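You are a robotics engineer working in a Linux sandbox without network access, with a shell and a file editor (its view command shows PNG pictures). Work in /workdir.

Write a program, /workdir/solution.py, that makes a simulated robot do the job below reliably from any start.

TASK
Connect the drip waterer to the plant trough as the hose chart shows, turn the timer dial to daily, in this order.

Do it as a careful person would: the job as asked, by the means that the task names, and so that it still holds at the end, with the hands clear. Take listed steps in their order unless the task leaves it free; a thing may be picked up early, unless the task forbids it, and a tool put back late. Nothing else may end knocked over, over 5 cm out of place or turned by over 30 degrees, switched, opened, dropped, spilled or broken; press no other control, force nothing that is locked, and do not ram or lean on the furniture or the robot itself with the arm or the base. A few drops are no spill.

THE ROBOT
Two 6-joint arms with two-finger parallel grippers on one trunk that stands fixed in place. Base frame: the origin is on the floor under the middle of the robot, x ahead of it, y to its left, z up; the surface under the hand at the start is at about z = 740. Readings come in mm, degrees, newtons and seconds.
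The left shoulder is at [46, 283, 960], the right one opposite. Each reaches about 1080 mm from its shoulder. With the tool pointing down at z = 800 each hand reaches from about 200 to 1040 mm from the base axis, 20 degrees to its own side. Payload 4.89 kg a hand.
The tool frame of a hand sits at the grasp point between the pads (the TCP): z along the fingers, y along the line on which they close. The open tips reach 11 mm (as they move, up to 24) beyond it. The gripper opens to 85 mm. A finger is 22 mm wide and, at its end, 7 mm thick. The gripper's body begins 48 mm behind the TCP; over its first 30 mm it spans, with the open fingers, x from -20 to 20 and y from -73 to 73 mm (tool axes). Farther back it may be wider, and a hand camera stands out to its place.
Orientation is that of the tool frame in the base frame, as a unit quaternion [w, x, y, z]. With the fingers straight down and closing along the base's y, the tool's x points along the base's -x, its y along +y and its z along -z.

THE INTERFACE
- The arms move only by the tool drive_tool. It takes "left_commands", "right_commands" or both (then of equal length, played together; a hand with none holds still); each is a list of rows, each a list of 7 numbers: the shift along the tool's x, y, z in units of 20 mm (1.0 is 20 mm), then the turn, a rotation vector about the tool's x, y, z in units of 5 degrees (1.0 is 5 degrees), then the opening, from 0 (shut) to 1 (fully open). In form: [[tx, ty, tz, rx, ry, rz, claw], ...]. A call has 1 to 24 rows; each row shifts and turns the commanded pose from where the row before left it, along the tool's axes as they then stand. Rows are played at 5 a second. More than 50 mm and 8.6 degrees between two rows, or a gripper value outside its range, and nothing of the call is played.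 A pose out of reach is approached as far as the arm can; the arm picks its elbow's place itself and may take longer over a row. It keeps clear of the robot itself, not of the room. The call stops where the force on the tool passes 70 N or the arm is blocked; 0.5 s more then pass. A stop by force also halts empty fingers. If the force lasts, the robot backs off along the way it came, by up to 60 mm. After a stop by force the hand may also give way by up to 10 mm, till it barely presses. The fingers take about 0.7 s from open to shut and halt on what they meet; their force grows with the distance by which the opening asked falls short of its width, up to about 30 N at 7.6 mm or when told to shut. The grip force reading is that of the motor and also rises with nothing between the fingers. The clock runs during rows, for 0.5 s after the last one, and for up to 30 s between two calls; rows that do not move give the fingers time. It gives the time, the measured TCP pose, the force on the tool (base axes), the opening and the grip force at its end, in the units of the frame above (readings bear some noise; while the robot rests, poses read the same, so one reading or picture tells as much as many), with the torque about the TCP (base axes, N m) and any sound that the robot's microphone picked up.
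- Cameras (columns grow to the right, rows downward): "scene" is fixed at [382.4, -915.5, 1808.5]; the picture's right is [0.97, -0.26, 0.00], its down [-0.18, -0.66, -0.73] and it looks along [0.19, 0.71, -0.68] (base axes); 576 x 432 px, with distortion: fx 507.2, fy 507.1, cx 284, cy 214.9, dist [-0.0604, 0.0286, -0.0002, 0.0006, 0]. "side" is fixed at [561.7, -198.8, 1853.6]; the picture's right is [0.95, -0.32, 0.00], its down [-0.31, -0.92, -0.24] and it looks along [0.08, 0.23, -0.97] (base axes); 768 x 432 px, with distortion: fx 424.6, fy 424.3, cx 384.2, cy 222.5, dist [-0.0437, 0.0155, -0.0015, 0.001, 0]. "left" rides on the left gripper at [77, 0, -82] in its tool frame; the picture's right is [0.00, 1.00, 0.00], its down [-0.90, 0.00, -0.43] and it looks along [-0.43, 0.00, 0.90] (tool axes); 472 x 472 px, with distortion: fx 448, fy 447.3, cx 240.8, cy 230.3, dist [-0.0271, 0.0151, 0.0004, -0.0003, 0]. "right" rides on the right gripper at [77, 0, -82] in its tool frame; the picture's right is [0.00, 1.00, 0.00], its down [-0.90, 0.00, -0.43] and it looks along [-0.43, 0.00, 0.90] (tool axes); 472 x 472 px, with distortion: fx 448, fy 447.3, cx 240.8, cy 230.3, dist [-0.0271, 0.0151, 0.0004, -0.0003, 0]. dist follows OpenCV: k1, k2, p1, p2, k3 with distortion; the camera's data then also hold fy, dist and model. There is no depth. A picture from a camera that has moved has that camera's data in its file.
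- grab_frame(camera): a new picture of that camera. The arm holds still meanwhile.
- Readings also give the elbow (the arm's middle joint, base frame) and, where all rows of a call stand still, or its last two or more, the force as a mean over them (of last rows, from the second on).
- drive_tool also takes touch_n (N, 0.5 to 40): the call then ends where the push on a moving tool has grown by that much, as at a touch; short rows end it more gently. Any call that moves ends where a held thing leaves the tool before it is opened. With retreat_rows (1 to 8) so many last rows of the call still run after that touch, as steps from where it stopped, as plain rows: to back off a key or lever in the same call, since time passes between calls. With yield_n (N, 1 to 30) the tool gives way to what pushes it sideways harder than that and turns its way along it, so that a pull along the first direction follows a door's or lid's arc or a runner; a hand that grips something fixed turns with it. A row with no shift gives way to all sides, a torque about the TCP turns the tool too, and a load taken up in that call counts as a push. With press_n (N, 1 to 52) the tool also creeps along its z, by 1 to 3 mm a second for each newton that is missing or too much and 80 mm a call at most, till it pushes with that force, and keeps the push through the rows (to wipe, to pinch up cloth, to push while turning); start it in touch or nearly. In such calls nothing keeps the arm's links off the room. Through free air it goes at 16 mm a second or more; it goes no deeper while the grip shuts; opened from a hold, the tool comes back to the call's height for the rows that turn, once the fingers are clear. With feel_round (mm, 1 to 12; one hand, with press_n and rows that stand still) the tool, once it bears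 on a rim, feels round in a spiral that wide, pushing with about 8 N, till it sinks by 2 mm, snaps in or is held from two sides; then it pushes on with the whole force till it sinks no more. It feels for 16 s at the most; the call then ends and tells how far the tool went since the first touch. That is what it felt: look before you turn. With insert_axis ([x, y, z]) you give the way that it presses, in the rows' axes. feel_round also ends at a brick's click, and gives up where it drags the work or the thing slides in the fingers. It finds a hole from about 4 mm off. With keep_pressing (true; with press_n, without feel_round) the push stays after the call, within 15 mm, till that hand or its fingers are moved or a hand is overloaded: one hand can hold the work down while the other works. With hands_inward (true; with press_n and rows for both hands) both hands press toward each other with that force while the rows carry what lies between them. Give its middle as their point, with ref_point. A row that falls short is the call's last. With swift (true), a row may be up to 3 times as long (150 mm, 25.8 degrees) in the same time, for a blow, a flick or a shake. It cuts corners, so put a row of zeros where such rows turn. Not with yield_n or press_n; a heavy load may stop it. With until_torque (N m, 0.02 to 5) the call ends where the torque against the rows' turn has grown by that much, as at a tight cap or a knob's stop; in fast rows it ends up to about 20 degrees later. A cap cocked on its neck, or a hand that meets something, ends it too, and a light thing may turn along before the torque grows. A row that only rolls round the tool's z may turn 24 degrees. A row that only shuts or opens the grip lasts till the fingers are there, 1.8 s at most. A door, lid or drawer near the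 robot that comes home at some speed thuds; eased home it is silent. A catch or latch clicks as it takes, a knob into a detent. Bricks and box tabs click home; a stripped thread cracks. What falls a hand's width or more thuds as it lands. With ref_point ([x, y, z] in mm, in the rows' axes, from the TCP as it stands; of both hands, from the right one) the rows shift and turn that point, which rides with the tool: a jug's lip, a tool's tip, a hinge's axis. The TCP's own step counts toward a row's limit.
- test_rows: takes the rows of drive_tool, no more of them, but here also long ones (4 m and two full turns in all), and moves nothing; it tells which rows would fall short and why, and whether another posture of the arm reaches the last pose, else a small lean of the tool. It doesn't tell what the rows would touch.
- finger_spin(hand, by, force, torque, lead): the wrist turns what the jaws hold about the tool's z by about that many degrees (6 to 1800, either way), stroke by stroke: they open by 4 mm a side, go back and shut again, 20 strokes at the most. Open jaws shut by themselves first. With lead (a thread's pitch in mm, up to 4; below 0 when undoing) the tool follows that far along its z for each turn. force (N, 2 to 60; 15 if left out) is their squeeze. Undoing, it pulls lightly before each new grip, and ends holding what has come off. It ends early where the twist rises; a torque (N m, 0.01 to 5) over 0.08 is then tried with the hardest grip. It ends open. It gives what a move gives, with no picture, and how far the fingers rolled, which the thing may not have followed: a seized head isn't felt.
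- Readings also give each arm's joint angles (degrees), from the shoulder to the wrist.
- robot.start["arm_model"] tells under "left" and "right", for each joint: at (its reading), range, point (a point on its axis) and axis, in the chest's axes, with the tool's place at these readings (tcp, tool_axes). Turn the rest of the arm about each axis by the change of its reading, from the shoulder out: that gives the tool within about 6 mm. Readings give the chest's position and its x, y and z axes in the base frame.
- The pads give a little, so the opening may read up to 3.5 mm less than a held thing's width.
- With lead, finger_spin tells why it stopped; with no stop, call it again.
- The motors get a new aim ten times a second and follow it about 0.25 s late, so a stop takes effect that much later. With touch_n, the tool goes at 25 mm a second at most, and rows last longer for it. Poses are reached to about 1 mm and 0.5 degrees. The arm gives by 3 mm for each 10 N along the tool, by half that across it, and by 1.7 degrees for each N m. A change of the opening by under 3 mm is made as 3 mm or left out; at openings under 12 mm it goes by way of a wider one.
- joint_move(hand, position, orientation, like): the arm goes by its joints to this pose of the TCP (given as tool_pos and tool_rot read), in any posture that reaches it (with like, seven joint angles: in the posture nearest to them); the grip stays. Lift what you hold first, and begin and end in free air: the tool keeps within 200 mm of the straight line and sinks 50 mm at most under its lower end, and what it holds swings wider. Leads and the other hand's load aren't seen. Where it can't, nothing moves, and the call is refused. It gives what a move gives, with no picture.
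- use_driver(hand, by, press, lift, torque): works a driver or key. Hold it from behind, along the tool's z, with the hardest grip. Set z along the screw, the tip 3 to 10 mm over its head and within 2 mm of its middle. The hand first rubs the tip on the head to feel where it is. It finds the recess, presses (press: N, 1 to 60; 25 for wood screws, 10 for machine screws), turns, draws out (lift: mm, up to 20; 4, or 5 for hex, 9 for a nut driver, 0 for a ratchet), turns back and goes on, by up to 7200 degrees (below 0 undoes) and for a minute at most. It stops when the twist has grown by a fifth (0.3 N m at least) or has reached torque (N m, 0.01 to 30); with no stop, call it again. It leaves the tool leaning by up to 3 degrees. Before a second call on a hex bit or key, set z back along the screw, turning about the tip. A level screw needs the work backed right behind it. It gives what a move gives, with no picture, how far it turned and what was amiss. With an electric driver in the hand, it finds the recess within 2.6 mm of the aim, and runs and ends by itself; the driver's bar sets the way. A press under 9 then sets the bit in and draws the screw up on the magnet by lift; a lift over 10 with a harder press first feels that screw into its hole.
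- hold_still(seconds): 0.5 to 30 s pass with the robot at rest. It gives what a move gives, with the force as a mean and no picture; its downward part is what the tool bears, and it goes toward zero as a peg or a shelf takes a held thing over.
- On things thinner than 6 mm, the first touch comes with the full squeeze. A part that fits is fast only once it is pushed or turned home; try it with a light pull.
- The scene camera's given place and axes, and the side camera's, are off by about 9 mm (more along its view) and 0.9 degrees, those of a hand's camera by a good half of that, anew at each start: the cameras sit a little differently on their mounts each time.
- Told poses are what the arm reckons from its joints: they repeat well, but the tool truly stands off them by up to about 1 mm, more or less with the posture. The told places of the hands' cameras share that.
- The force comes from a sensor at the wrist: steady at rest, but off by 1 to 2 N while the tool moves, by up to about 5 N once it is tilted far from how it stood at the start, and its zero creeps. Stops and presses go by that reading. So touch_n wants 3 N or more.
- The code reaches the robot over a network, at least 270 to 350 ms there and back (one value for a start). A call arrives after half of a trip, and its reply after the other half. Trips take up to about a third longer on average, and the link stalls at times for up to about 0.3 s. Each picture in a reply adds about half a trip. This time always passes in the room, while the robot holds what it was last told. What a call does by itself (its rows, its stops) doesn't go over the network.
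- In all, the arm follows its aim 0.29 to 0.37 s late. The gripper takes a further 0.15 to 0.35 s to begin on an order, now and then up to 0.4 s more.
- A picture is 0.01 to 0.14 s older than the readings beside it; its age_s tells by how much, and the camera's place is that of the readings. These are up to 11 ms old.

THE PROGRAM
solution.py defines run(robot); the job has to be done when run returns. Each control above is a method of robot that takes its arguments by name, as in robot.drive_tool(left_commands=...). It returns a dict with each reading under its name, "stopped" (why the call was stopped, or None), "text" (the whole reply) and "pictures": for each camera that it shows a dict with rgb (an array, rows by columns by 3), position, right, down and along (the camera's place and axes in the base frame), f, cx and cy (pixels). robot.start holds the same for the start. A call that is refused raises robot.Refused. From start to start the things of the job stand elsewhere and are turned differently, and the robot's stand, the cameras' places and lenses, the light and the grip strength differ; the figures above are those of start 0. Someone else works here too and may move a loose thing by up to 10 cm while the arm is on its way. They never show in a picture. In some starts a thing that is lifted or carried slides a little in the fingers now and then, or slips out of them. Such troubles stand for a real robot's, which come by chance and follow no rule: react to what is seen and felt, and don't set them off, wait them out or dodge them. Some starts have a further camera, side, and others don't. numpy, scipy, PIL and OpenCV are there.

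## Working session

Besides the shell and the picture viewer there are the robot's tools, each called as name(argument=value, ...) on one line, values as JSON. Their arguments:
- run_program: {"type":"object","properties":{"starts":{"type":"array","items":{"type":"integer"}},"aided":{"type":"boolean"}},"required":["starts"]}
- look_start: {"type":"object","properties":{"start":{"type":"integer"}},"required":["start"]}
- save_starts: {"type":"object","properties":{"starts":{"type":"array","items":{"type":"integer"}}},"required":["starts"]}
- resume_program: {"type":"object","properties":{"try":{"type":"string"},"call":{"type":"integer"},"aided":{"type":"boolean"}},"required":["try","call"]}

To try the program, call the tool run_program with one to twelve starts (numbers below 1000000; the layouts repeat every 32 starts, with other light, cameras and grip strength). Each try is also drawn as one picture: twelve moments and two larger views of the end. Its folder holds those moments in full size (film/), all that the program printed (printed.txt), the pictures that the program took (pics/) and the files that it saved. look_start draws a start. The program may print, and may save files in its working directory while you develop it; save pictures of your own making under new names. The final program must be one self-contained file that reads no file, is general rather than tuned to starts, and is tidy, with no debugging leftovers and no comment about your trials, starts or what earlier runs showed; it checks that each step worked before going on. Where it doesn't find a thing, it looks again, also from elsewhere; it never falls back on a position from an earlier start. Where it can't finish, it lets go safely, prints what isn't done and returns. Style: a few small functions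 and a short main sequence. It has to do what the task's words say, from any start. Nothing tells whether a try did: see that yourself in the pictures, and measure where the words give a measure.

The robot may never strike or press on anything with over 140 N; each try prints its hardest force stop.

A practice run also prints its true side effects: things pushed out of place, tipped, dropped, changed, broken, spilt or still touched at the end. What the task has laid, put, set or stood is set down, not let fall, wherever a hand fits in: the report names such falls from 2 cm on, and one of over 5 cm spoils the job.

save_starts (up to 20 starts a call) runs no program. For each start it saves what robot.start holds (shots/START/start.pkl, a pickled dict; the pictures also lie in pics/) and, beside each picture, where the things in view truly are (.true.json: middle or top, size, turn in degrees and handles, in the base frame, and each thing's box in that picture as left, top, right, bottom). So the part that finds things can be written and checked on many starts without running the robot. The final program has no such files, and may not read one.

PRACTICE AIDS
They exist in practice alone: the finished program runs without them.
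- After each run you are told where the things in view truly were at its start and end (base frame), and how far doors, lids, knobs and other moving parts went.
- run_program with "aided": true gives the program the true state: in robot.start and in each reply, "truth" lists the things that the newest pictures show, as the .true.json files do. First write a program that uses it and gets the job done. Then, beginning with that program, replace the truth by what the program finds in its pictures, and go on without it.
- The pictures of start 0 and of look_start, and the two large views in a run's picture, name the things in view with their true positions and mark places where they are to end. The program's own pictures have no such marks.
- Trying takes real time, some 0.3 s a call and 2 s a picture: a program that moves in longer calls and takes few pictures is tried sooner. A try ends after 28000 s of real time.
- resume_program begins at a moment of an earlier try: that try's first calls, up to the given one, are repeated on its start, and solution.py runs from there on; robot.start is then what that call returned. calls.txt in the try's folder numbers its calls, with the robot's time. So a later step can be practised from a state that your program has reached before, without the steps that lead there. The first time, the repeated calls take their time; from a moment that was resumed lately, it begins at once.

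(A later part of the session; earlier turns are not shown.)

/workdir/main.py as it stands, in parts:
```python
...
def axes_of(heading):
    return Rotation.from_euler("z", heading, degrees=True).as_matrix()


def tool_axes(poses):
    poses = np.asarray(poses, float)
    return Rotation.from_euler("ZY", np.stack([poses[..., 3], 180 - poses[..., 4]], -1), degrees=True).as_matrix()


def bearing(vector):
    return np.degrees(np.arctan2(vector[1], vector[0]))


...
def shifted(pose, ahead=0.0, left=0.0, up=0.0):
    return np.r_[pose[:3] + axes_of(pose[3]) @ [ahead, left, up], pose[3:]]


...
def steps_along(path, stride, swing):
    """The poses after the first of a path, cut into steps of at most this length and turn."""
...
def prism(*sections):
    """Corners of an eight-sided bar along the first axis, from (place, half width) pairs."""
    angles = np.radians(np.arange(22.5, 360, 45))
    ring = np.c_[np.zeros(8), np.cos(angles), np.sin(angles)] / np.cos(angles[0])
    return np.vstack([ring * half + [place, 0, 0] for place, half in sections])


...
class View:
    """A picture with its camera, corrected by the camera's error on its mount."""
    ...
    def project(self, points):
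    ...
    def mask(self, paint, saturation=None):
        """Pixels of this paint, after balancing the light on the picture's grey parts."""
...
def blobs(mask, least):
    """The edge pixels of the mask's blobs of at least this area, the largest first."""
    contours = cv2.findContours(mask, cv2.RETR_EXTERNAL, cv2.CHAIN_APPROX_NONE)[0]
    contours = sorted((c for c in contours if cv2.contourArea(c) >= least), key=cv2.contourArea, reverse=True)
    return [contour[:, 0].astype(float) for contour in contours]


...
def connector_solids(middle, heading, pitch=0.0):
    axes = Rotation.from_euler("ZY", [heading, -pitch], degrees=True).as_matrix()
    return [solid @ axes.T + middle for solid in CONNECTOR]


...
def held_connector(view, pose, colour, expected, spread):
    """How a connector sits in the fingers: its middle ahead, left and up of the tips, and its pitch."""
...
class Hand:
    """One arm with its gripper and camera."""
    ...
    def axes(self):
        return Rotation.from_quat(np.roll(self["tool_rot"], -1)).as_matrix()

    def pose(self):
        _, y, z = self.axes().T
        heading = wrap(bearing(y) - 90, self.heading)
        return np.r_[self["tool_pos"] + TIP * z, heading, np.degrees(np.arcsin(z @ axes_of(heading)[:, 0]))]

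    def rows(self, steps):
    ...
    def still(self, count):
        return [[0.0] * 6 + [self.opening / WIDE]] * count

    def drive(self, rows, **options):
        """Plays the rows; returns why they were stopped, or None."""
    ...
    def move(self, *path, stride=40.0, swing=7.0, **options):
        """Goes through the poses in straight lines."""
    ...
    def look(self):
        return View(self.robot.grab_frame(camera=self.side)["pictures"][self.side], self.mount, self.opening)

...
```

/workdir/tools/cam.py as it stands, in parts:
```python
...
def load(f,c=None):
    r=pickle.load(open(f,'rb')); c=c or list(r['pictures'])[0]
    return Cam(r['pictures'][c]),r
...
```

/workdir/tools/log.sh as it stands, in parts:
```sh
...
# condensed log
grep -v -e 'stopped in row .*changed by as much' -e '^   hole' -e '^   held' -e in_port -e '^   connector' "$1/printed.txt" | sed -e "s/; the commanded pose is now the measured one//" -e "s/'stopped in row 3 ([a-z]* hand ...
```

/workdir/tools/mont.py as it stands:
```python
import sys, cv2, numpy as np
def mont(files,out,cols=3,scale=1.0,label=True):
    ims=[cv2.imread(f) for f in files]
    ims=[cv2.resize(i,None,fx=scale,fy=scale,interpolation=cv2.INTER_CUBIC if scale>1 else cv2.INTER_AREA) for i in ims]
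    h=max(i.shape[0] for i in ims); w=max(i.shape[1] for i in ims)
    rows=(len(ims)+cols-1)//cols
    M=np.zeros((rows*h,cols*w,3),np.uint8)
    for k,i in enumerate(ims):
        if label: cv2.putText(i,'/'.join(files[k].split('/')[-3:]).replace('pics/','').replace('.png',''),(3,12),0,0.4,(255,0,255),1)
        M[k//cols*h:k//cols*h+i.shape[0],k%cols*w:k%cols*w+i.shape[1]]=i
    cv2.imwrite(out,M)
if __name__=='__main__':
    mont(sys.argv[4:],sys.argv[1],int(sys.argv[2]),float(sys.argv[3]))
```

View /workdir/runs/007_start31/film.png

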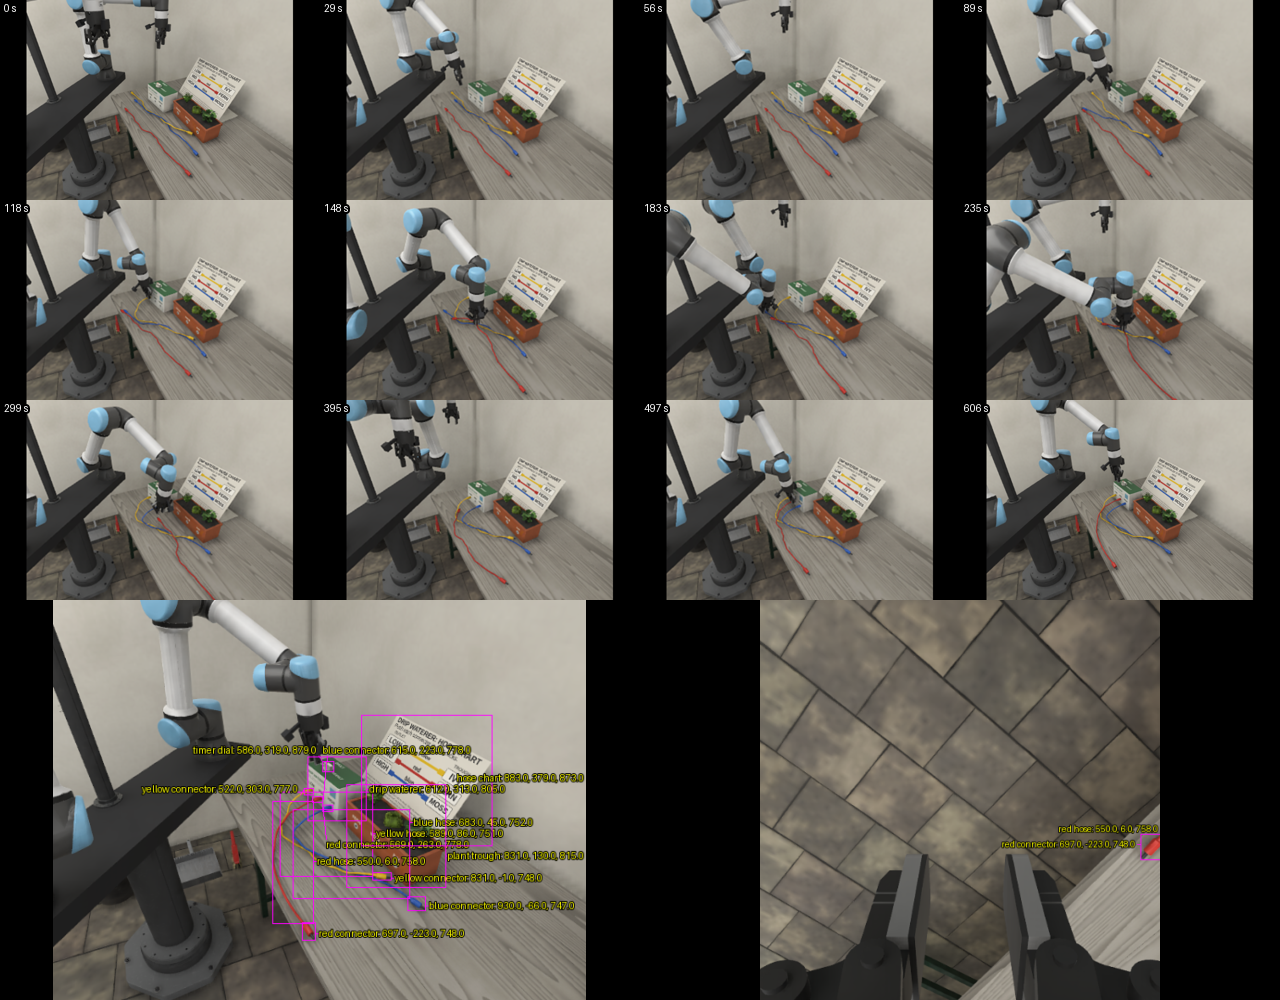

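```bash
cd /workdir && cat > tools/list.py <<'E'
import sys,glob,json,numpy as np
for f in sorted(glob.glob(sys.argv[1]+'/pics/*.json')):
    if 'true' in f: continue
    p=json.load(open(f)); print(f.split('/')[-1][:-5],int(p['position'][2]-740),end=' | ')
E
python3 tools/list.py runs/007_start31; echo; grep -n -e hole -e held -e Trying -e PUSH runs/007_start31/printed.txt | sed -n '22,200p' | cut -c1-140
```

```text
000_left 479 | 000_right 545 | 000_scene 688 | 000_side 1097 | 004_left 459 | 008_right 459 | 013_left 358 | 016_left 257 | 020_left 257 | 023_left 153 | 028_right 357 | 032_right 255 | 036_right 256 | 039_right 151 | 043_left 459 | 047_left 145 | 053_left 86 | 056_left 134 | 065_left 459 | 069_left 145 | 075_left 86 | 078_left 133 | 080_left 115 | 087_left 459 | 093_left 165 | 109_left 458 | 117_right 143 | 123_right 84 | 125_right 131 | 127_right 111 | 136_left 459 | 141_right 164 | 155_left 459 | 159_right 164 | 173_left 458 | 177_left 146 | 182_left 86 | 184_left 133 | 192_left 459 | 196_left 165 | 210_left 460 | 219_left 461 | 229_left 457 | 234_left 167 | 247_left 459 | 250_left 144 | 255_left 86 | 257_left 134 | 260_left 111 | 272_left 459 | 276_right 164 | 290_left 459 | 293_left 145 | 298_left 86 | 300_left 132 | 302_left 115 | 
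25:   hole IVY 0.44 0.2 [-10.8  -2.4]
26:   hole FERN 0.96 0.18 [-0.4 -2.8]
27:   hole MOSS 0.99 0.2 [-6.  -2.4]
40:   held blue expected [2.9 0.  3.7 0. ] seat [2.8 0.5 3.7 0.2] 0.67
41:   held blue expected [2.8 0.5 3.7 0.2] seat [ 2.7  0.1  3.3 -1.2] 0.63
42:   hole HIGH 0.74 0.23 [-0.4 -0.4]
43:Trying again: the HIGH port is not where it was seen.
60:   held yellow expected [2.3 0.  3.7 0. ] seat [2.5 0.4 3.7 1.4] 0.64
61:   held yellow expected [2.5 0.4 3.7 1.4] seat [ 2.2 -0.1  3.1 -0.4] 0.69
62:   hole LOW 0.84 0.23 [-0.8 -0.4]
63:   held yellow expected [ 2.2 -0.1  3.1  0. ] seat [2.2 0.  3.  0.2] 0.67
64:   hole LOW 0.98 0.28 [0. 0.]
65:       117.9 left [492.9 261.6 775.2  51.3  12. ] [-0.9 -1.1  0.3] ['the left tool went since the first touch: [7.1, 8.9, 1.6]', 'heard: 
66:   PUSH yellow waterer 20 short -0.1 snap [-12.4  -0.2   0.2]
103:   held blue expected [1.6 0.  3.5 0. ] seat [1.5 1.1 3.5 0.1] 0.57
104:   held blue expected [1.5 1.1 3.5 0.1] seat [ 1.4 -0.4  3.3 -1.7] 0.6
105:   hole HIGH 0.99 0.19 [-2.  -0.8]
106:   held blue expected [ 1.3 -0.4  3.4  0. ] seat [ 1.3 -0.6  3.4  1.2] 0.66
107:   hole HIGH 0.94 0.2 [-0.4  0. ]
108:       199.3 right [589.3 183.3 775.4  51.   12. ] [-1.3 -1.5  0.6] ['the right tool went since the first touch: [6.8, 8.2, 2.0]', 'hear
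109:   PUSH blue waterer 20 short -0.3 snap [-12.2   0.5   0.8]
144:   held red expected [2.2 0.  3.8 0. ] seat [2.3 0.5 3.8 0.5] 0.67
145:   held red expected [2.3 0.5 3.8 0.5] seat [ 2.3  0.5  3.4 -0.7] 0.63
146:   hole MID 0.75 0.26 [-0.8 -0.4]
147:Trying again: the MID port is not where it was seen.
166:Trying again: the right hand fell short.
172:Trying again: the right hand fell short.
194:   held red expected [2.6 0.  3.7 0. ] seat [ 2.3  0.8  3.6 -0.9] 0.46
195:   held red expected [ 2.3  0.8  3.6 -0.9] seat [ 2.2  0.2  3.3 -3.3] 0.5
196:   hole MID 0.76 0.28 [-0.4 -0.8]
197:   held red expected [2.  0.2 3.4 0. ] seat [ 2.2  0.   3.5 -0.3] 0.52
198:   hole MID 0.92 0.26 [0.4 0. ]
199:       476.9 left [537.1 219.  775.5  49.7  15.1] [-0.4 -0.7  0. ] ['the left tool went since the first touch: [3.1, 4.0, 1.5]', 'stoppe
200:   PUSH red waterer 20 short 5.4 None [-17.9   0.7   1.1]
201:   PUSH red waterer 26 short 5.3 None [-17.8   1.1   1.3]
203:   PUSH red waterer 30 short 5.6 None [-18.1   2.1   0.4]
204:Trying again: the red connector did not click into the waterer.
227:   held red expected [2.7 0.  3.5 0. ] seat [2.5 0.4 3.4 0. ] 0.7
228:   held red expected [2.5 0.4 3.4 0. ] seat [ 2.5  0.1  3.2 -1. ] 0.6
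229:   hole MID 0.83 0.27 [-0.8 -0.8]
230:   held red expected [2.5 0.1 3.2 0. ] seat [ 2.6 -0.1  3.2  0.5] 0.62
231:   hole MID 0.94 0.31 [0. 0.]
232:       580.2 left [536.8 220.2 776.1  50.2  12. ] [-1.  -1.2  0.2] ['the left tool went since the first touch: [3.9, 5.0, 1.6]', 'stoppe
233:   PUSH red waterer 20 short 4.2 None [-16.7   0.2   1.3]
234:   PUSH red waterer 26 short 4.2 None [-16.7   0.2   1.6]
236:   PUSH red waterer 30 short -45.4 snap [32.9  2.9 -1.1]
```

```bash
cd /workdir && python3 tools/mont.py view/a.png 4 1 runs/007_start31/pics/{056,078,080,184,257,260,300,302}_left.png && python3 tools/mont.py view/b.png 4 1 runs/007_start31/pics/{043,065,087,109,136,155,173,192,210,229,247,272}_left.png
```

```text
(no output)
```

View /workdir/view/a.png

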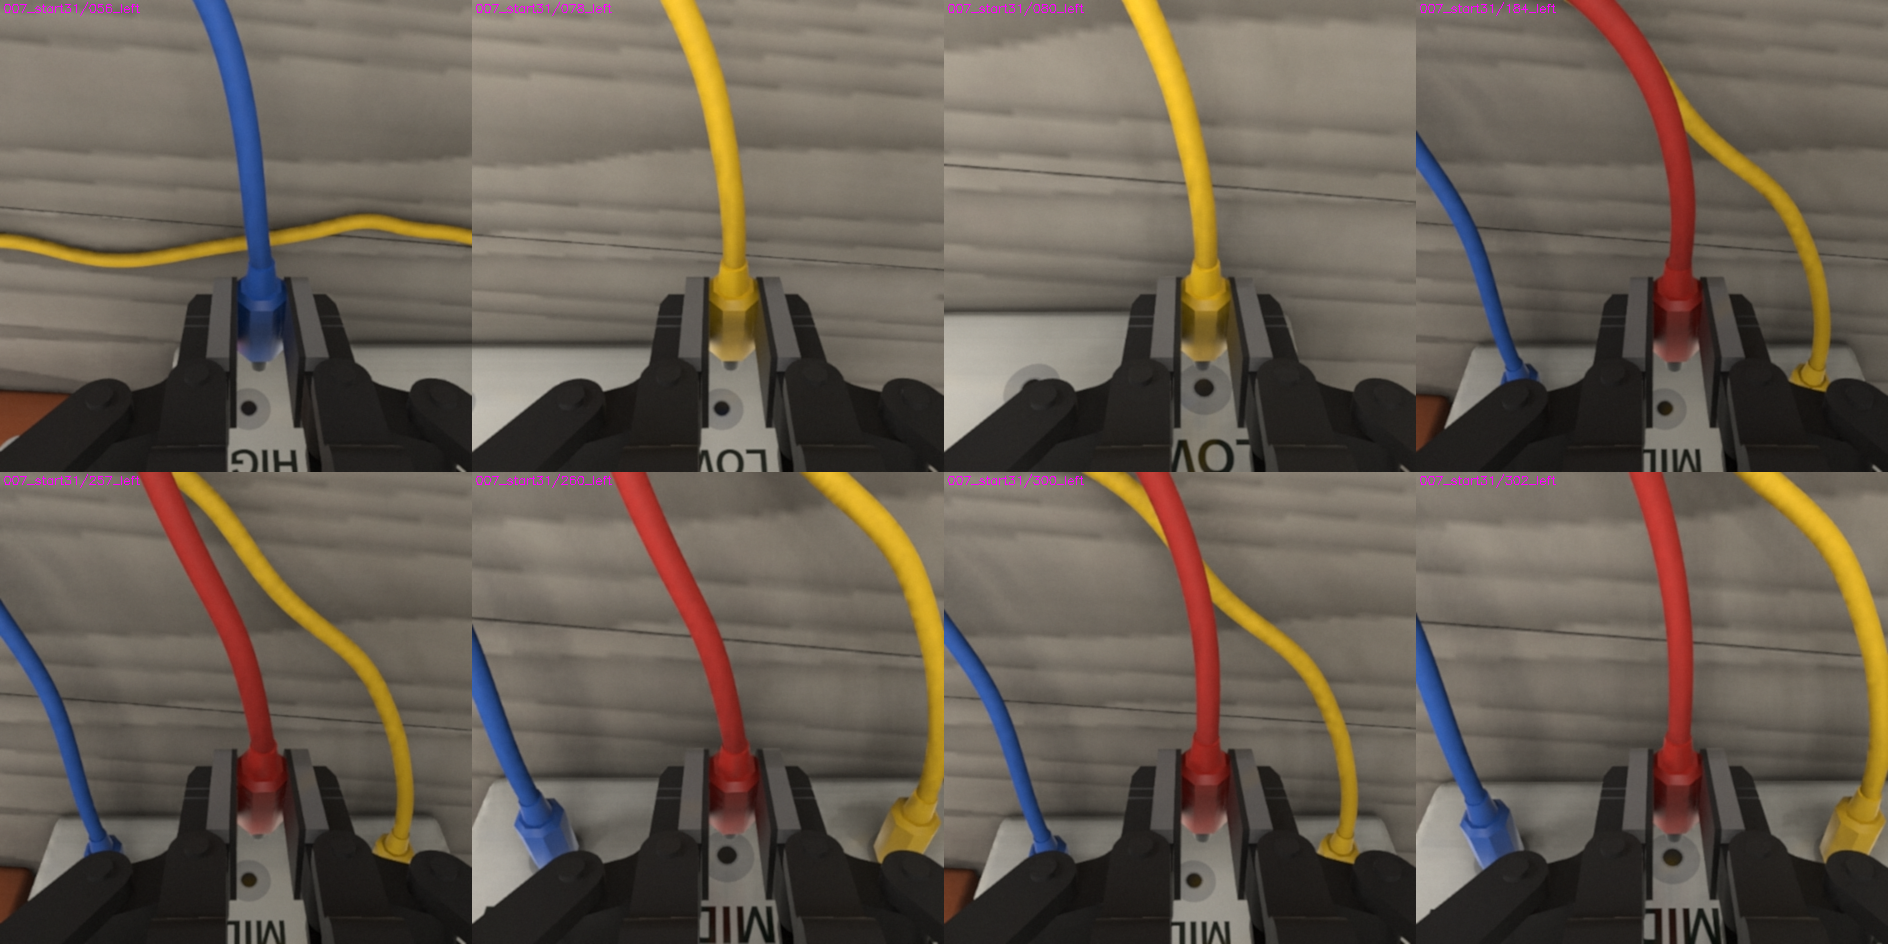

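View /workdir/view/b.png

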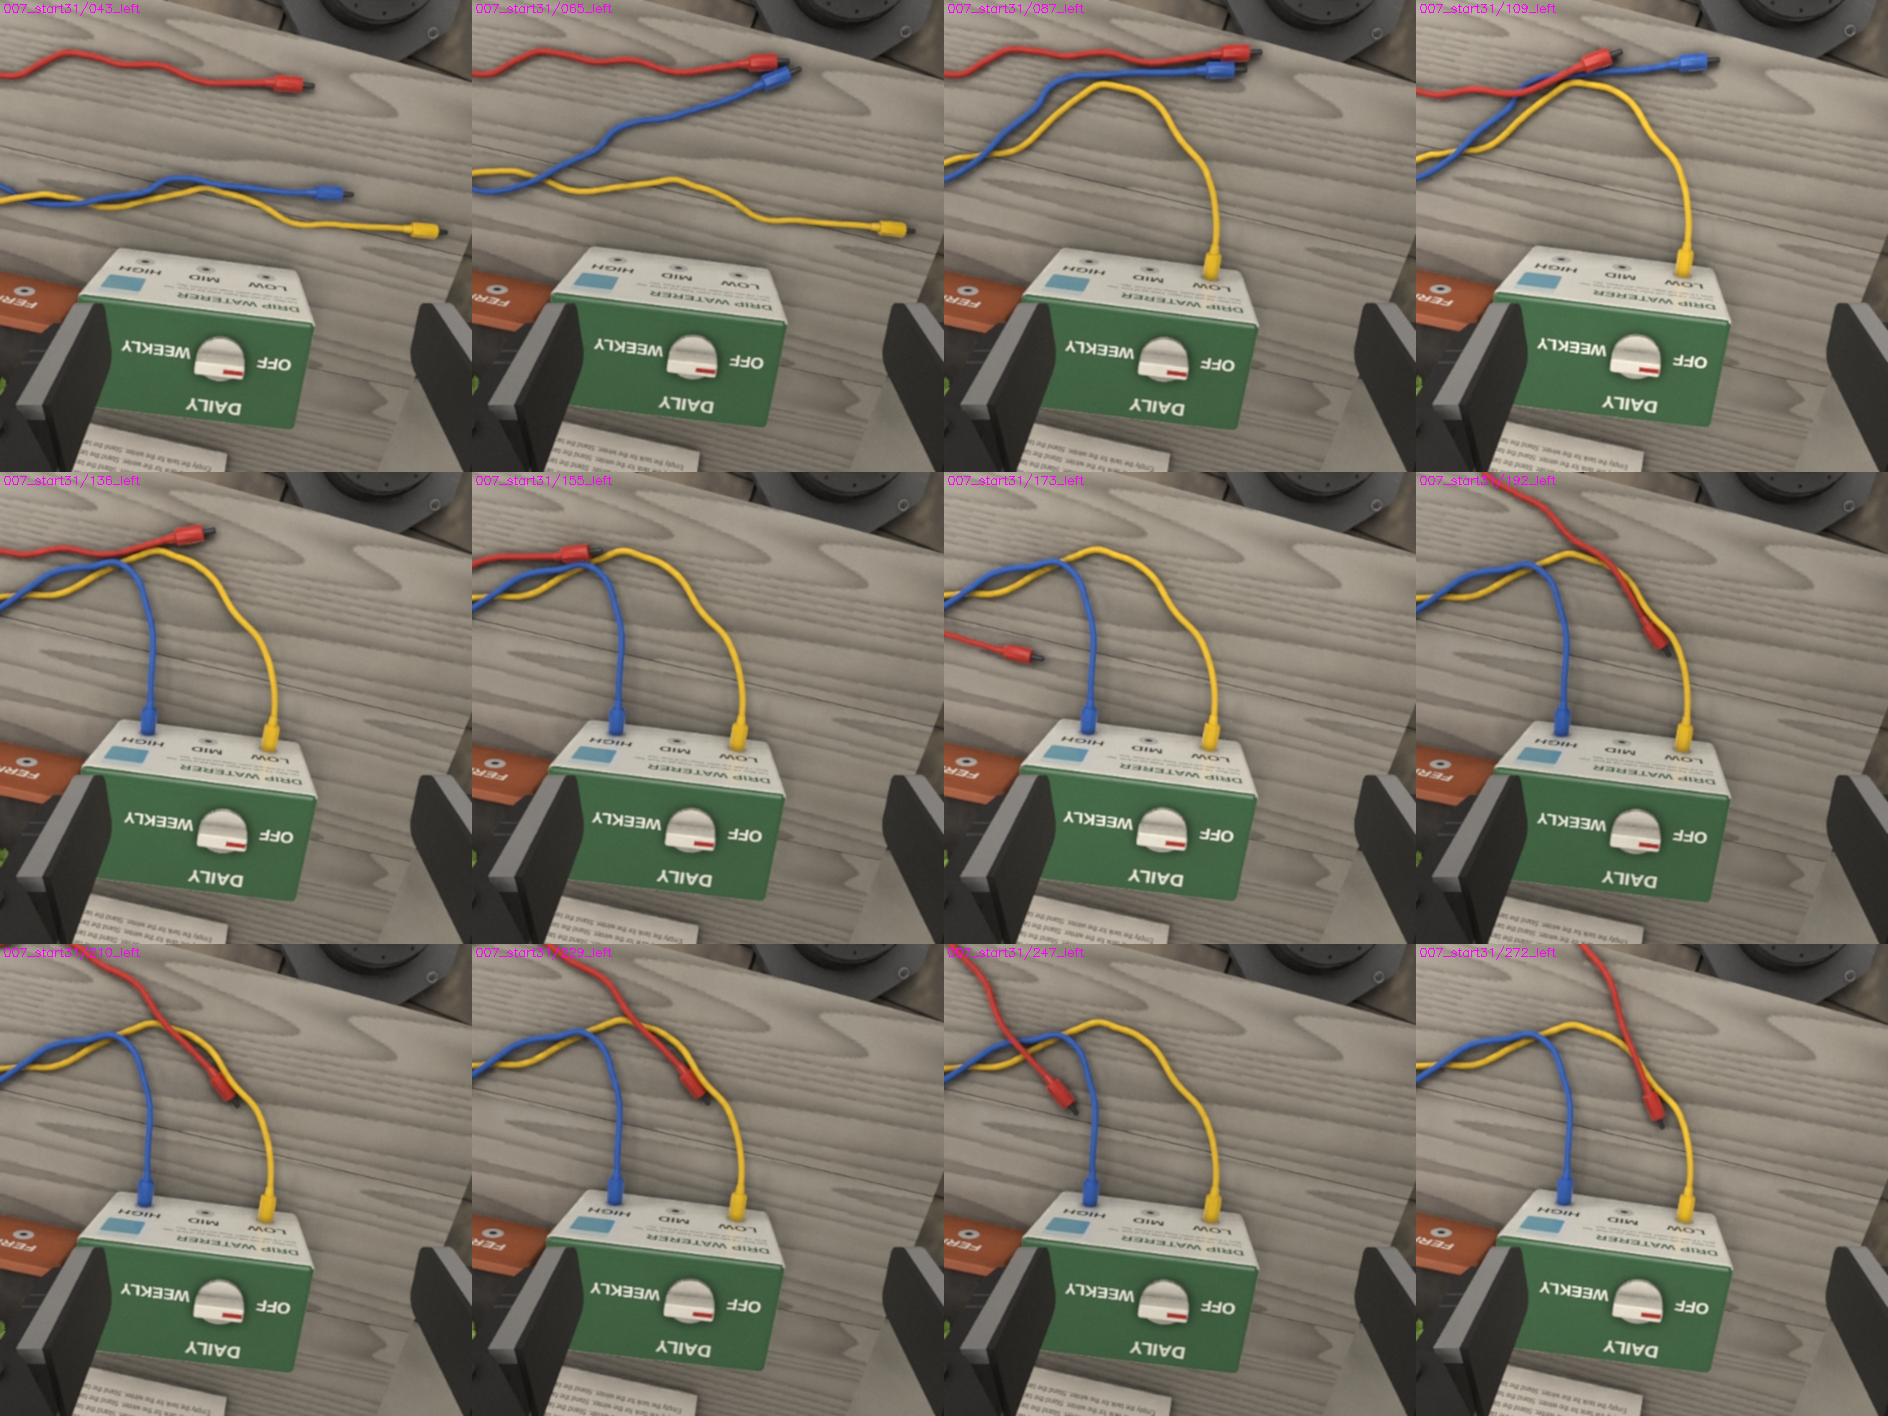

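```bash
cd /workdir && awk '$2>455 && $2<500' runs/007_start31/calls.txt; awk '$2>565 && $2<606' runs/007_start31/calls.txt; for s in 0 4 17; do grep -h -B1 PUSH runs/007_start$s/printed.txt | sed -e "s/'stopped.*//" -e "s/the [a-z]* tool went since the first touch/went/"| grep -v '^--' | paste - - | cut -c1-200; done
```

```text
212 456.9 s drive_tool
213 458.0 s drive_tool
214 459.7 s drive_tool
215 460.0 s grab_frame
216 463.3 s drive_tool
217 463.7 s grab_frame
218 465.6 s drive_tool
219 465.9 s grab_frame
220 467.4 s drive_tool
221 476.9 s drive_tool
222 479.8 s drive_tool
223 496.9 s drive_tool
253 565.8 s drive_tool
254 566.1 s grab_frame
255 569.8 s drive_tool
256 570.0 s grab_frame
257 572.0 s drive_tool
258 572.2 s grab_frame
259 573.5 s drive_tool
260 580.2 s drive_tool
261 583.1 s drive_tool
262 599.1 s drive_tool
263 601.2 s drive_tool
264 602.9 s drive_tool
265 604.8 s drive_tool
266 605.9 s drive_tool
       123.8 left [654.9 113.2 774.4   0.6  13.4] [ 1.1 -1.4  0. ] ['went: [11.9, 0.2, 0.4]', 'heard: snap', 	   PUSH blue waterer 20 short -1.3 snap [-11.2  -0.4  -0.7]
       190.7 left [651.2 237.6 775.1   1.7  12.9] [-1.1  0.3 -0.5] ['went: [10.9, 0.1, 1.1]', 'heard: snap', 	   PUSH yellow waterer 20 short 0.5 snap [-13.    0.6   0.5]
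       226.7 left [653.1 175.3 774.3   1.6  14.1] [-0.5  0.3 -0.5] ['went: [10.3, 0.1, 1.6]', 'heard: snap', 	   PUSH red waterer 20 short 0.4 snap [-12.9  -0.2   0. ]
       271.7 right [ 649.7 -209.4  775.8    4.4   21.4] [ 0.3  1.6 -2.2] ['went: [11.6, 0.7, 0.3]', 'heard: snap', 	   PUSH yellow trough 20 short -1.3 snap [-11.2  -0.2  -0.2]
       313.2 right [ 643.1 -115.   774.2    5.1   13.2] [-1.4  1.   1.4] ['went: [14.9, 1.1, -0.3]', 'heard: snap', 	   PUSH blue trough 20 short -1.5 snap [-11.   -0.3  -1.2]
       347.7 right [634.7 -20.2 775.6   4.7  12.5] [ 0.8  1.7 -1.2] ['went: [10.6, 1.3, 0.9]', 'heard: snap', 	   PUSH red trough 20 short -1.1 snap [-11.4  -0.2   0.6]
       117.9 right [ 571.1 -272.6  775.8    4.4   12.4] [-0.7  0.6 -0.5] ['went: [11.6, 0.6, 1.4]', 'heard: snap', 	   PUSH blue waterer 20 short -0.0 snap [-12.5   0.5   1.2]
       152.6 right [ 560.5 -149.   775.1    4.5   11.2] [-1.   1.  -0.8] ['went: [10.7, 1.1, 1.5]', 'heard: snap', 	   PUSH yellow waterer 20 short 0.7 snap [-13.2   1.    1.4]
       187.5 right [ 565.8 -210.8  775.4    4.9   13.1] [-1.   0.8 -0.5] ['went: [10.3, 0.9, 1.5]', 'heard: snap', 	   PUSH red waterer 20 short 0.7 snap [-13.2   1.2   0.9]
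       269.6 right [ 560.6 -590.4  774.7   -5.5   12.7] [-1.4  1.  -0.1] ['went: [11.1, -0.9, 1.3]', 'heard: snap', 	   PUSH yellow trough 20 short -0.3 snap [-12.2   0.9   0.4]
       307.4 right [ 577.8 -401.   775.8   -5.2   11.5] [-1.4 -0.3 -0.3] ['went: [10.3, -1.0, 1.3]', 'heard: snap', 	   PUSH red trough 20 short -0.2 snap [-12.3   1.4   1.6]
       379.9 right [ 569.9 -496.2  774.8   -5.1   14.1] [-1.5  0.2 -0.9] ['went: [14.9, 0.1, 0.0]', 'heard: snap', 	   PUSH blue trough 20 short 0.0 snap [-12.5   0.8  -0.2]
       225.1 left [690.9 143.  774.6  48.5  13.8] [-1.2 -2.4  0.2] ['went: [7.6, 8.3, 1.3]', 'heard: snap', 	   PUSH blue waterer 20 short -1.1 snap [-11.4  -0.7  -0.1]
       260.0 left [597.6 225.  775.6  48.8  13.1] [-2.3 -0.3  0.5] ['went: [6.9, 8.3, 1.5]', 'heard: snap', 	   PUSH yellow waterer 20 short -0.1 snap [-12.4   0.2   0.4]
       294.4 left [643.9 183.4 775.2  48.9  13.6] [-2.1  0.3  1.1] ['went: [7.2, 7.9, 1.7]', 'heard: snap', 	   PUSH red waterer 20 short 0.2 snap [-12.7  -0.8   0.3]
       335.8 right [924.4 -78.3 774.5  38.6  12.5] [-0.7 -0.7 -0.8] ['went: [9.5, 6.9, 1.2]', 'heard: snap', 	   PUSH yellow trough 20 short -0.7 snap [-11.8  -0.9   0.3]
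       370.6 right [863.8  -5.  775.5  39.4  11.5] [-2.  -0.6  0.3] ['went: [8.1, 6.1, 1.6]', 'heard: snap', 	   PUSH blue trough 20 short -0.2 snap [-12.3  -0.5   1.7]
       405.6 right [804.4  69.6 775.1  39.3  11.6] [-1.1 -1.6 -0.3] ['went: [8.6, 7.1, 1.7]', 'heard: snap', 	   PUSH red trough 20 short -0.7 snap [-11.8  -0.2   1. ]
```

```bash
cd /workdir && cat > tools/exp1.py <<'E'

def run(robot):
    np.set_printoptions(precision=2, suppress=True, linewidth=200)
    r = dict(robot.start)
    r['arm_model'] = {'left': {'point': [[60, 420, 0]]}}
    class R: pass
    hand = Hand.__new__(Hand); hand.robot, hand.side, hand.reading = robot, 'left', robot.start
    hand.mount, hand.opening, hand.heading = np.zeros(6), 0.0, 50.0
    p0 = hand.pose(); A = axes_of(p0[3]); print(p0, hand['wrist_force'])
    d = A[:, 0] @ hand.axes() / 20
    def show(tag):
        p = hand.pose(); print(tag, (p - p0)[:3] @ A, (p - p0)[3:], 'F', hand['wrist_force'] @ A, 'T', hand['ft_torque'] @ A, hand.reading.get('heard'))
    for i in range(16):
        hand.drive([[*(d * 1.5), 0, 0, 0, 0]] + hand.still(2)); show(1.5 * (i + 1))
        if np.linalg.norm(hand['wrist_force']) > 22 or 'heard' in hand.reading: break
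    for i in range(2):
        hand.drive([[*(d * 1.0), 0, 0, 0, 0]] + hand.still(2)); show('more')
        if np.linalg.norm(hand['wrist_force']) > 20: break
E
cat main.py tools/exp1.py > solution.py
```

```text
(no output)
```

resume_program(try="007_start31", call=220)

```text
start 31: the program ran to its end; ended at 487 s after 13 calls; force stops 0; side effects: drip red hose a is still touched; picture: runs/008_start31/film.png
truly, at the start (base frame, mm): yellow hose middle [567.0, 158.0, 745.0]; yellow connector middle [335.0, 327.0, 747.0], turned 50.0 degrees; yellow connector middle [823.0, 37.0, 748.0], turned 177.0 degrees; red hose middle [618.0, -47.0, 744.0]; red connector middle [385.0, 122.0, 747.0], turned 50.0 degrees; red connector middle [853.0, -215.0, 747.0], turned 47.0 degrees; blue hose middle [644.0, 82.0, 746.0]; blue connector middle [402.0, 239.0, 747.0], turned -123.0 degrees; blue connector middle [870.0, -94.0, 747.0], turned -116.0 degrees; timer dial middle [558.0, 282.0, 879.0], turned to 0.0 degrees (shut 0.0, open 180.0); drip waterer middle [585.0, 277.0, 805.0], turned -39.0 degrees
truly, at the end (base frame, mm): yellow hose middle [579.0, 68.0, 751.0]; yellow connector middle [495.0, 265.0, 778.0], turned -170.0 degrees; yellow connector middle [832.0, 0.0, 748.0], turned -180.0 degrees; red hose middle [575.0, -27.0, 752.0]; red connector middle [540.0, 222.0, 779.0], turned 87.0 degrees; red connector middle [759.0, -235.0, 747.0], turned 51.0 degrees; blue hose middle [676.0, 29.0, 752.0]; blue connector middle [591.0, 186.0, 778.0], turned -145.0 degrees; blue connector middle [929.0, -66.0, 748.0], turned 59.0 degrees; timer dial middle [559.0, 282.0, 879.0], turned to 0.0 degrees (shut 0.0, open 180.0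); drip waterer middle [585.0, 277.0, 805.0], turned -39.0 degrees; plant trough middle [831.0, 130.0, 815.0], turned -44.0 degrees; hose chart middle [883.0, 379.0, 873.0], turned -46.0 degrees
truly, parts that move: timer dial turns from 0 (shut) to 180 (open) degrees: 0 at the start, 0 to 0 on the way, 0 at the end
[531.68 210.57 774.65  50.62  18.54] [0.8 0.  0.7]
1.5 [ 2.41 -0.09 -0.2 ] [0. 0.] F [ 0.1  -0.44  0.6 ] T [-0.    0.04  0.05] None
3.0 [ 3.57  0.22 -0.1 ] [0. 0.] F [ 0.32 -0.39  0.1 ] T [-0.02  0.05  0.06] None
4.5 [ 4.1  -0.35 -0.12] [ 0.09 -0.16] F [0.02 0.92 0.5 ] T [-0.04  0.19  0.06] None
6.0 [ 5.39  0.35 -0.21] [ 0.11 -0.11] F [-2.38  1.8   0.6 ] T [0.05 0.09 0.12] None
7.5 [ 6.11  0.66 -0.22] [ 0.09 -0.16] F [-4.22  1.2   0.5 ] T [0.03 0.03 0.11] None
9.0 [ 7.08  0.52 -0.05] [ 0.11 -0.36] F [-6.34  2.68  0.6 ] T [-0.    0.04  0.13] None
10.5 [ 8.82  0.48 -0.23] [ 0.1  -0.26] F [-3.37  2.53  0.3 ] T [0.06 0.08 0.16] None
12.0 [ 8.93  0.62 -0.15] [ 0.06 -0.38] F [-8.43  2.39  1.3 ] T [0.1  0.1  0.17] None
13.5 [ 9.59  0.66 -0.27] [-0.05 -0.52] F [-11.25   1.89   1.6 ] T [0.04 0.12 0.14] None
15.0 [ 9.93  0.66 -0.2 ] [-0.03 -0.73] F [-14.08   3.45   2.1 ] T [0.04 0.19 0.16] None
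16.5 [10.55  0.63 -0.3 ] [-0.05 -0.78] F [-18.26   2.86   2.3 ] T [0.01 0.21 0.13] None
18.0 [11.03  0.7  -0.23] [-0.2  -1.04] F [-22.2    1.83   2.5 ] T [0.   0.33 0.1 ] None
more [11.03  0.7  -0.13] [-0.2  -1.04] F [-21.73   1.57   2.4 ] T [0.04 0.32 0.11] None
```

```bash
cd /workdir && cat > tools/exp1.py <<'E'

def run(robot):
    np.set_printoptions(precision=2, suppress=True, linewidth=200)
    hand = Hand.__new__(Hand); hand.robot, hand.side, hand.reading = robot, 'left', robot.start
    hand.mount, hand.opening, hand.heading = np.zeros(6), 0.0, 50.0
    p0 = hand.pose(); A = axes_of(p0[3]); print(p0, hand['wrist_force'])
    nose = shifted(p0, 26.7, 0, 3.5)[:3]
    off = (nose - p0[:3]) @ tool_axes(p0)
    def pose_for(dp, dyaw, dy, dz):
        p = p0 + [0, 0, 0, dyaw, dp]
        p[:3] = nose + A @ [0, dy, dz] - tool_axes(p) @ off
        return p
    for t in [(-3.5, 0, 0, 0), (-3.5, 0, .7, 0), (-3.5, 0, 0, -1), (0, 0, 0, -1), (0, 0, .7, 0), (-6.5, 0, 0, 0), (-3.5, 2, .3, -.5), (-3.5, -2, .3, -.5), (-3.5, 0, .3, -2), (-3.5, 0, .3, 1), (-3.5, 0, 2, -.5), (-3.5, 0, -1.2, -.5), (0, 0, 0, 0)]:
        p = pose_for(*t)
        hand.move(shifted(p, -2), stride=4.0)
        hand.move(p, stride=4.0)
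        q = hand.pose()
        st = hand.drive(hand.rows(steps_along([hand.pose(), shifted(p, 23)], 1.0, 7.0)), touch_n=19)
        e = hand.pose()
        print('TRIAL', t, 'start err', (q - p)[:3] @ A, 'end', (e - p)[:3] @ A, (e - p)[3:], 'F', hand['wrist_force'] @ A, 'T', hand['ft_torque'] @ A, hand.reading.get('heard'))
        hand.drive(hand.rows(steps_along([hand.pose(), shifted(p, -6)], 3.0, 7.0)))
        if t[0] == 0 or t[1]: hand.look()
E
cat main.py tools/exp1.py | grep -v 'if extra' > solution.py
```

```text
(no output)
```

resume_program(try="007_start31", call=220)

```text
start 31: the program ran to its end; ended at 583 s after 57 calls; force stops 0; side effects: drip red hose a is still touched; picture: runs/009_start31/film.png
truly, at the start (base frame, mm): yellow hose middle [567.0, 158.0, 745.0]; yellow connector middle [335.0, 327.0, 747.0], turned 50.0 degrees; yellow connector middle [823.0, 37.0, 748.0], turned 177.0 degrees; red hose middle [618.0, -47.0, 744.0]; red connector middle [385.0, 122.0, 747.0], turned 50.0 degrees; red connector middle [853.0, -215.0, 747.0], turned 47.0 degrees; blue hose middle [644.0, 82.0, 746.0]; blue connector middle [402.0, 239.0, 747.0], turned -123.0 degrees; blue connector middle [870.0, -94.0, 747.0], turned -116.0 degrees; timer dial middle [558.0, 282.0, 879.0], turned to 0.0 degrees (shut 0.0, open 180.0); drip waterer middle [585.0, 277.0, 805.0], turned -39.0 degrees
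truly, at the end (base frame, mm): yellow hose middle [579.0, 67.0, 751.0]; yellow connector middle [495.0, 264.0, 778.0], turned -166.0 degrees; yellow connector middle [832.0, 0.0, 748.0], turned -180.0 degrees; red hose middle [566.0, -32.0, 751.0]; red connector middle [530.0, 209.0, 780.0], turned 76.0 degrees; red connector middle [756.0, -234.0, 748.0], turned 53.0 degrees; blue hose middle [676.0, 29.0, 751.0]; blue connector middle [591.0, 186.0, 778.0], turned -132.0 degrees; blue connector middle [929.0, -66.0, 748.0], turned 59.0 degrees; timer dial middle [558.0, 282.0, 879.0], turned to 0.0 degrees (shut 0.0, open 180.0); drip waterer middle [585.0, 277.0, 805.0], turned -39.0 degrees; plant trough middle [831.0, 130.0, 815.0], turned -44.0 degrees; hose chart middle [883.0, 379.0, 873.0], turned -46.0 degrees
truly, parts that move: timer dial turns from 0 (shut) to 180 (open) degrees: 0 at the start, 0 to 0 on the way, 0 at the end
[531.68 210.57 774.65  50.62  18.54] [0.8 0.  0.7]
TRIAL (-3.5, 0, 0, 0) start err [-0.71 -0.48 -0.27] end [ 8.81  0.66 -0.51] [ 0.13 -0.44] F [-3.58  1.2   0.  ] T [-0.   -0.08  0.09] None
TRIAL (-3.5, 0, 0.7, 0) start err [-0.21 -0.62 -0.33] end [ 8.63 -0.22 -0.23] [-0.16 -0.69] F [-1.27 -0.66 -0.2 ] T [ 0.01 -0.03  0.05] None
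TRIAL (-3.5, 0, 0, -1) start err [-0.01  0.97  0.02] end [8.94 0.83 0.42] [-0.06 -0.19] F [-1.15 -0.17  0.5 ] T [-0.   -0.03  0.06] None
TRIAL (0, 0, 0, -1) start err [ 0.04  0.23 -0.16] end [10.17  0.52  0.61] [0.14 0.09] F [-1.01  0.6   3.  ] T [-0.04  0.02  0.07] None
TRIAL (0, 0, 0.7, 0) start err [ 0.3  -0.25  0.07] end [ 9.98 -0.08 -0.21] [-0.23 -0.05] F [-1.54 -0.49 -0.6 ] T [0.   0.03 0.06] None
TRIAL (-6.5, 0, 0, 0) start err [-0.24  0.11 -0.73] end [ 7.4   0.82 -0.21] [-0.15 -0.54] F [-1.5  -0.85 -1.4 ] T [-0.05 -0.04  0.02] None
TRIAL (-3.5, 2, 0.3, -0.5) start err [ 0.37  0.43 -0.06] end [8.52 0.57 0.28] [-0.39 -0.55] F [-0.99 -0.68  2.8 ] T [ 0.04 -0.15  0.07] None
TRIAL (-3.5, -2, 0.3, -0.5) start err [-0.38  0.17  0.42] end [ 8.5   0.39 -0.16] [-0.29 -0.03] F [-1.76  0.88  3.1 ] T [-0.03 -0.08  0.07] None
TRIAL (-3.5, 0, 0.3, -2) start err [ 0.33 -0.31  0.85] end [8.75 0.31 1.33] [-0.27 -0.07] F [-1.06  0.03  2.2 ] T [-0.04 -0.15  0.06] None
TRIAL (-3.5, 0, 0.3, 1) start err [ 0.24 -0.53 -0.06] end [ 8.55  0.56 -1.32] [-0.24 -0.55] F [-1.63 -0.69 -0.4 ] T [0.01 0.01 0.05] None
TRIAL (-3.5, 0, 2, -0.5) start err [-0.06 -0.04 -0.76] end [ 8.25 -1.16  0.09] [-0.07 -0.49] F [-2.59 -2.52 -0.8 ] T [-0.18  0.   -0.03] None
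TRIAL (-3.5, 0, -1.2, -0.5) start err [-0.14 -0.07 -0.19] end [8.33 1.61 0.18] [ 0.39 -0.61] F [-1.43  2.84  0.6 ] T [ 0.06 -0.07  0.18] None
TRIAL (0, 0, 0, 0) start err [ 0.05  0.02 -0.43] end [ 9.89  0.77 -0.34] [-0.13 -0.32] F [-1.53 -1.13 -1.  ] T [-0.03  0.01  0.03] None
```

```bash
cd /workdir && python3 - <<'E'
s=open('tools/exp1.py').read()
a=s.index('for t in [');b=s.index(':\n',a)
s=s[:a]+'for t in [(2, 0, .3, -.4), (4, 0, .3, -.4), (6, 0, .3, -.4), (8, 0, .3, -.4), (10, 0, .3, -.4), (12, 0, .3, -.4), (4, 0, .3, -.4), (0, 0, .3, -.4)]'+s[b:]
s=s.replace("if t[0] == 0 or t[1]: hand.look()","hand.look()")
open('tools/exp1.py','w').write(s)
E
cat main.py tools/exp1.py | grep -v 'if extra' > solution.py
```

```text
(no output)
```

resume_program(try="007_start31", call=220)

```text
start 31: the program ran to its end; ended at 546 s after 40 calls; force stops 0; side effects: drip red hose a is still touched; picture: runs/010_start31/film.png
truly, at the start (base frame, mm): yellow hose middle [567.0, 158.0, 745.0]; yellow connector middle [335.0, 327.0, 747.0], turned 50.0 degrees; yellow connector middle [823.0, 37.0, 748.0], turned 177.0 degrees; red hose middle [618.0, -47.0, 744.0]; red connector middle [385.0, 122.0, 747.0], turned 50.0 degrees; red connector middle [853.0, -215.0, 747.0], turned 47.0 degrees; blue hose middle [644.0, 82.0, 746.0]; blue connector middle [402.0, 239.0, 747.0], turned -123.0 degrees; blue connector middle [870.0, -94.0, 747.0], turned -116.0 degrees; timer dial middle [558.0, 282.0, 879.0], turned to 0.0 degrees (shut 0.0, open 180.0); drip waterer middle [585.0, 277.0, 805.0], turned -39.0 degrees
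truly, at the end (base frame, mm): yellow hose middle [579.0, 67.0, 751.0]; yellow connector middle [495.0, 264.0, 778.0], turned -166.0 degrees; yellow connector middle [832.0, 0.0, 748.0], turned -174.0 degrees; red hose middle [565.0, -31.0, 751.0]; red connector middle [530.0, 208.0, 779.0], turned 114.0 degrees; red connector middle [755.0, -233.0, 747.0], turned 53.0 degrees; blue hose middle [677.0, 29.0, 751.0]; blue connector middle [591.0, 186.0, 778.0], turned -135.0 degrees; blue connector middle [932.0, -60.0, 748.0], turned 63.0 degrees; timer dial middle [558.0, 282.0, 879.0], turned to 0.0 degrees (shut 0.0, open 180.0); drip waterer middle [585.0, 277.0, 805.0], turned -39.0 degrees; plant trough middle [831.0, 130.0, 815.0], turned -44.0 degrees; hose chart middle [883.0, 379.0, 873.0], turned -46.0 degrees
truly, parts that move: timer dial turns from 0 (shut) to 180 (open) degrees: 0 at the start, 0 to 0 on the way, 0 at the end
[531.68 210.57 774.65  50.62  18.54] [0.8 0.  0.7]
TRIAL (2, 0, 0.3, -0.4) start err [ 0.01 -0.04 -0.97] end [15.67  0.29  0.32] [ 0.03 -0.6 ] F [-1.24 -0.37 -0.2 ] T [-0.03 -0.06  0.06] snap
TRIAL (4, 0, 0.3, -0.4) start err [ 0.42  0.15 -0.14] end [15.73  0.31  0.25] [-0.08 -0.57] F [-1.26 -0.52  2.7 ] T [-0.05  0.01  0.07] snap
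TRIAL (6, 0, 0.3, -0.4) start err [ 0.19  0.25 -0.62] end [11.37  0.2   0.08] [ 0.05 -0.1 ] F [-0.27 -1.25  1.  ] T [0.07 0.09 0.09] None
TRIAL (8, 0, 0.3, -0.4) start err [ 0.75 -0.51  0.43] end [9.77 0.3  0.25] [ 0.01 -0.64] F [-1.   -0.82 -0.3 ] T [0.02 0.08 0.07] None
TRIAL (10, 0, 0.3, -0.4) start err [-0.29 -0.05 -0.65] end [8.55 0.25 0.27] [-0.1  -0.42] F [ 0.02 -1.28  0.8 ] T [0.06 0.18 0.09] None
TRIAL (12, 0, 0.3, -0.4) start err [ 0.   -0.51 -0.32] end [ 7.3   0.23 -0.32] [-0.27 -0.36] F [-0.54 -0.44 -1.  ] T [0.   0.04 0.06] None
TRIAL (4, 0, 0.3, -0.4) start err [ 0.62  0.45 -0.36] end [14.68  0.49 -0.76] [ 0.07 -0.04] F [ 5.79 -1.07 -1.  ] T [-0.01 -0.06  0.04] snap
TRIAL (0, 0, 0.3, -0.4) start err [ 0.75 -0.49 -0.91] end [15.59  0.3  -0.75] [ 0.04 -0.38] F [-2.22 -0.14  0.4 ] T [ 0.01 -0.09  0.08] snap
```

```bash
cd /workdir && cat > tools/dbg_held.py <<'E'
import sys; sys.path[:0]=['.','tools']
from main import *; from pics import pic
np.set_printoptions(precision=2,suppress=True,linewidth=170)
def pose_of(p):
    R=np.array([p['right'],p['down'],p['along']]); c,s=np.cos(np.radians(25.5)),np.sin(np.radians(25.5))
    y=R[0]; z=c*R[2]-s*R[1]; x=np.cross(y,z)
    tcp=np.array(p['position'])-77*x+82*z; h=bearing(y)-90
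    return np.r_[tcp+24*z,h,np.degrees(np.arcsin(z@axes_of(h)[:,0]))]
if __name__=='__main__':
  mount=np.array([-6.22,1.58,-7.46,0.07,-0.18,0.16]); ims=[]
  for n,c,pitch in (('078','yellow',0),('056','blue',0),('255','red',-6.5),('257','red',-6.5),('260','red',-3.2)):
    p=pic(f'runs/007_start31/pics/{n}_left.png'); v=View(p,mount,0); pose=pose_of(p); print(n,pose)
    K=5; x0,y0,w,h=220,245,76,135
    im=cv2.resize(p['rgb'][y0:y0+h,x0:x0+w,::-1],None,fx=K,fy=K,interpolation=cv2.INTER_CUBIC)
    im=(255*(im/255.)**.7).astype(np.uint8); im2=im.copy()
    seat=held_connector(v,pose,c,np.array([2.3,0,3.5,0]),(1,1,.5,8))
    S=connector_solids(shifted(pose,*seat[:3])[:3],pose[3],seat[3])
    ax=Rotation.from_euler("ZY",[pose[3],-seat[3]],degrees=True).as_matrix()
    S.append(prism((12.5,2.75),(24.5,2.75))@ax.T+shifted(pose,*seat[:3])[:3])
    for s in S: cv2.polylines(im2,[cv2.convexHull(np.round((v.project(s)-[x0,y0]+.5)*K).astype(np.int32))],True,(255,255,0),1)
    for e in blobs(v.mask(c,.27),20):
        for q in e: cv2.circle(im2,tuple(np.round((q-[x0,y0]+.5)*K).astype(int)),1,(255,0,255))
    ims.append(np.vstack([im,im2]))
  cv2.imwrite('view/a.png',np.hstack(ims))
E
python3 tools/dbg_held.py
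```

```text
078 [444.4  203.97 791.31  51.01  15.15]
   held yellow expected [2.3 0.  3.5 0. ] seat [ 2.4  0.1  3.2 -1.2] 0.69
056 [541.75 128.09 791.35  51.15  14.5 ]
   held blue expected [2.3 0.  3.5 0. ] seat [ 2.8  0.2  3.3 -1.7] 0.63
255 [ 567.09   85.44  743.91 -265.51   15.21]
   held red expected [2.3 0.  3.5 0. ] seat [ 2.6  0.4  3.2 -3.9] 0.51
257 [492.78 165.91 791.41  51.1   14.93]
   held red expected [2.3 0.  3.5 0. ] seat [ 3.1  0.2  3.6 -7.7] 0.56
260 [523.15 201.31 774.22  51.05  18.02]
   held red expected [2.3 0.  3.5 0. ] seat [ 3.1  0.3  3.5 -3.3] 0.58
```

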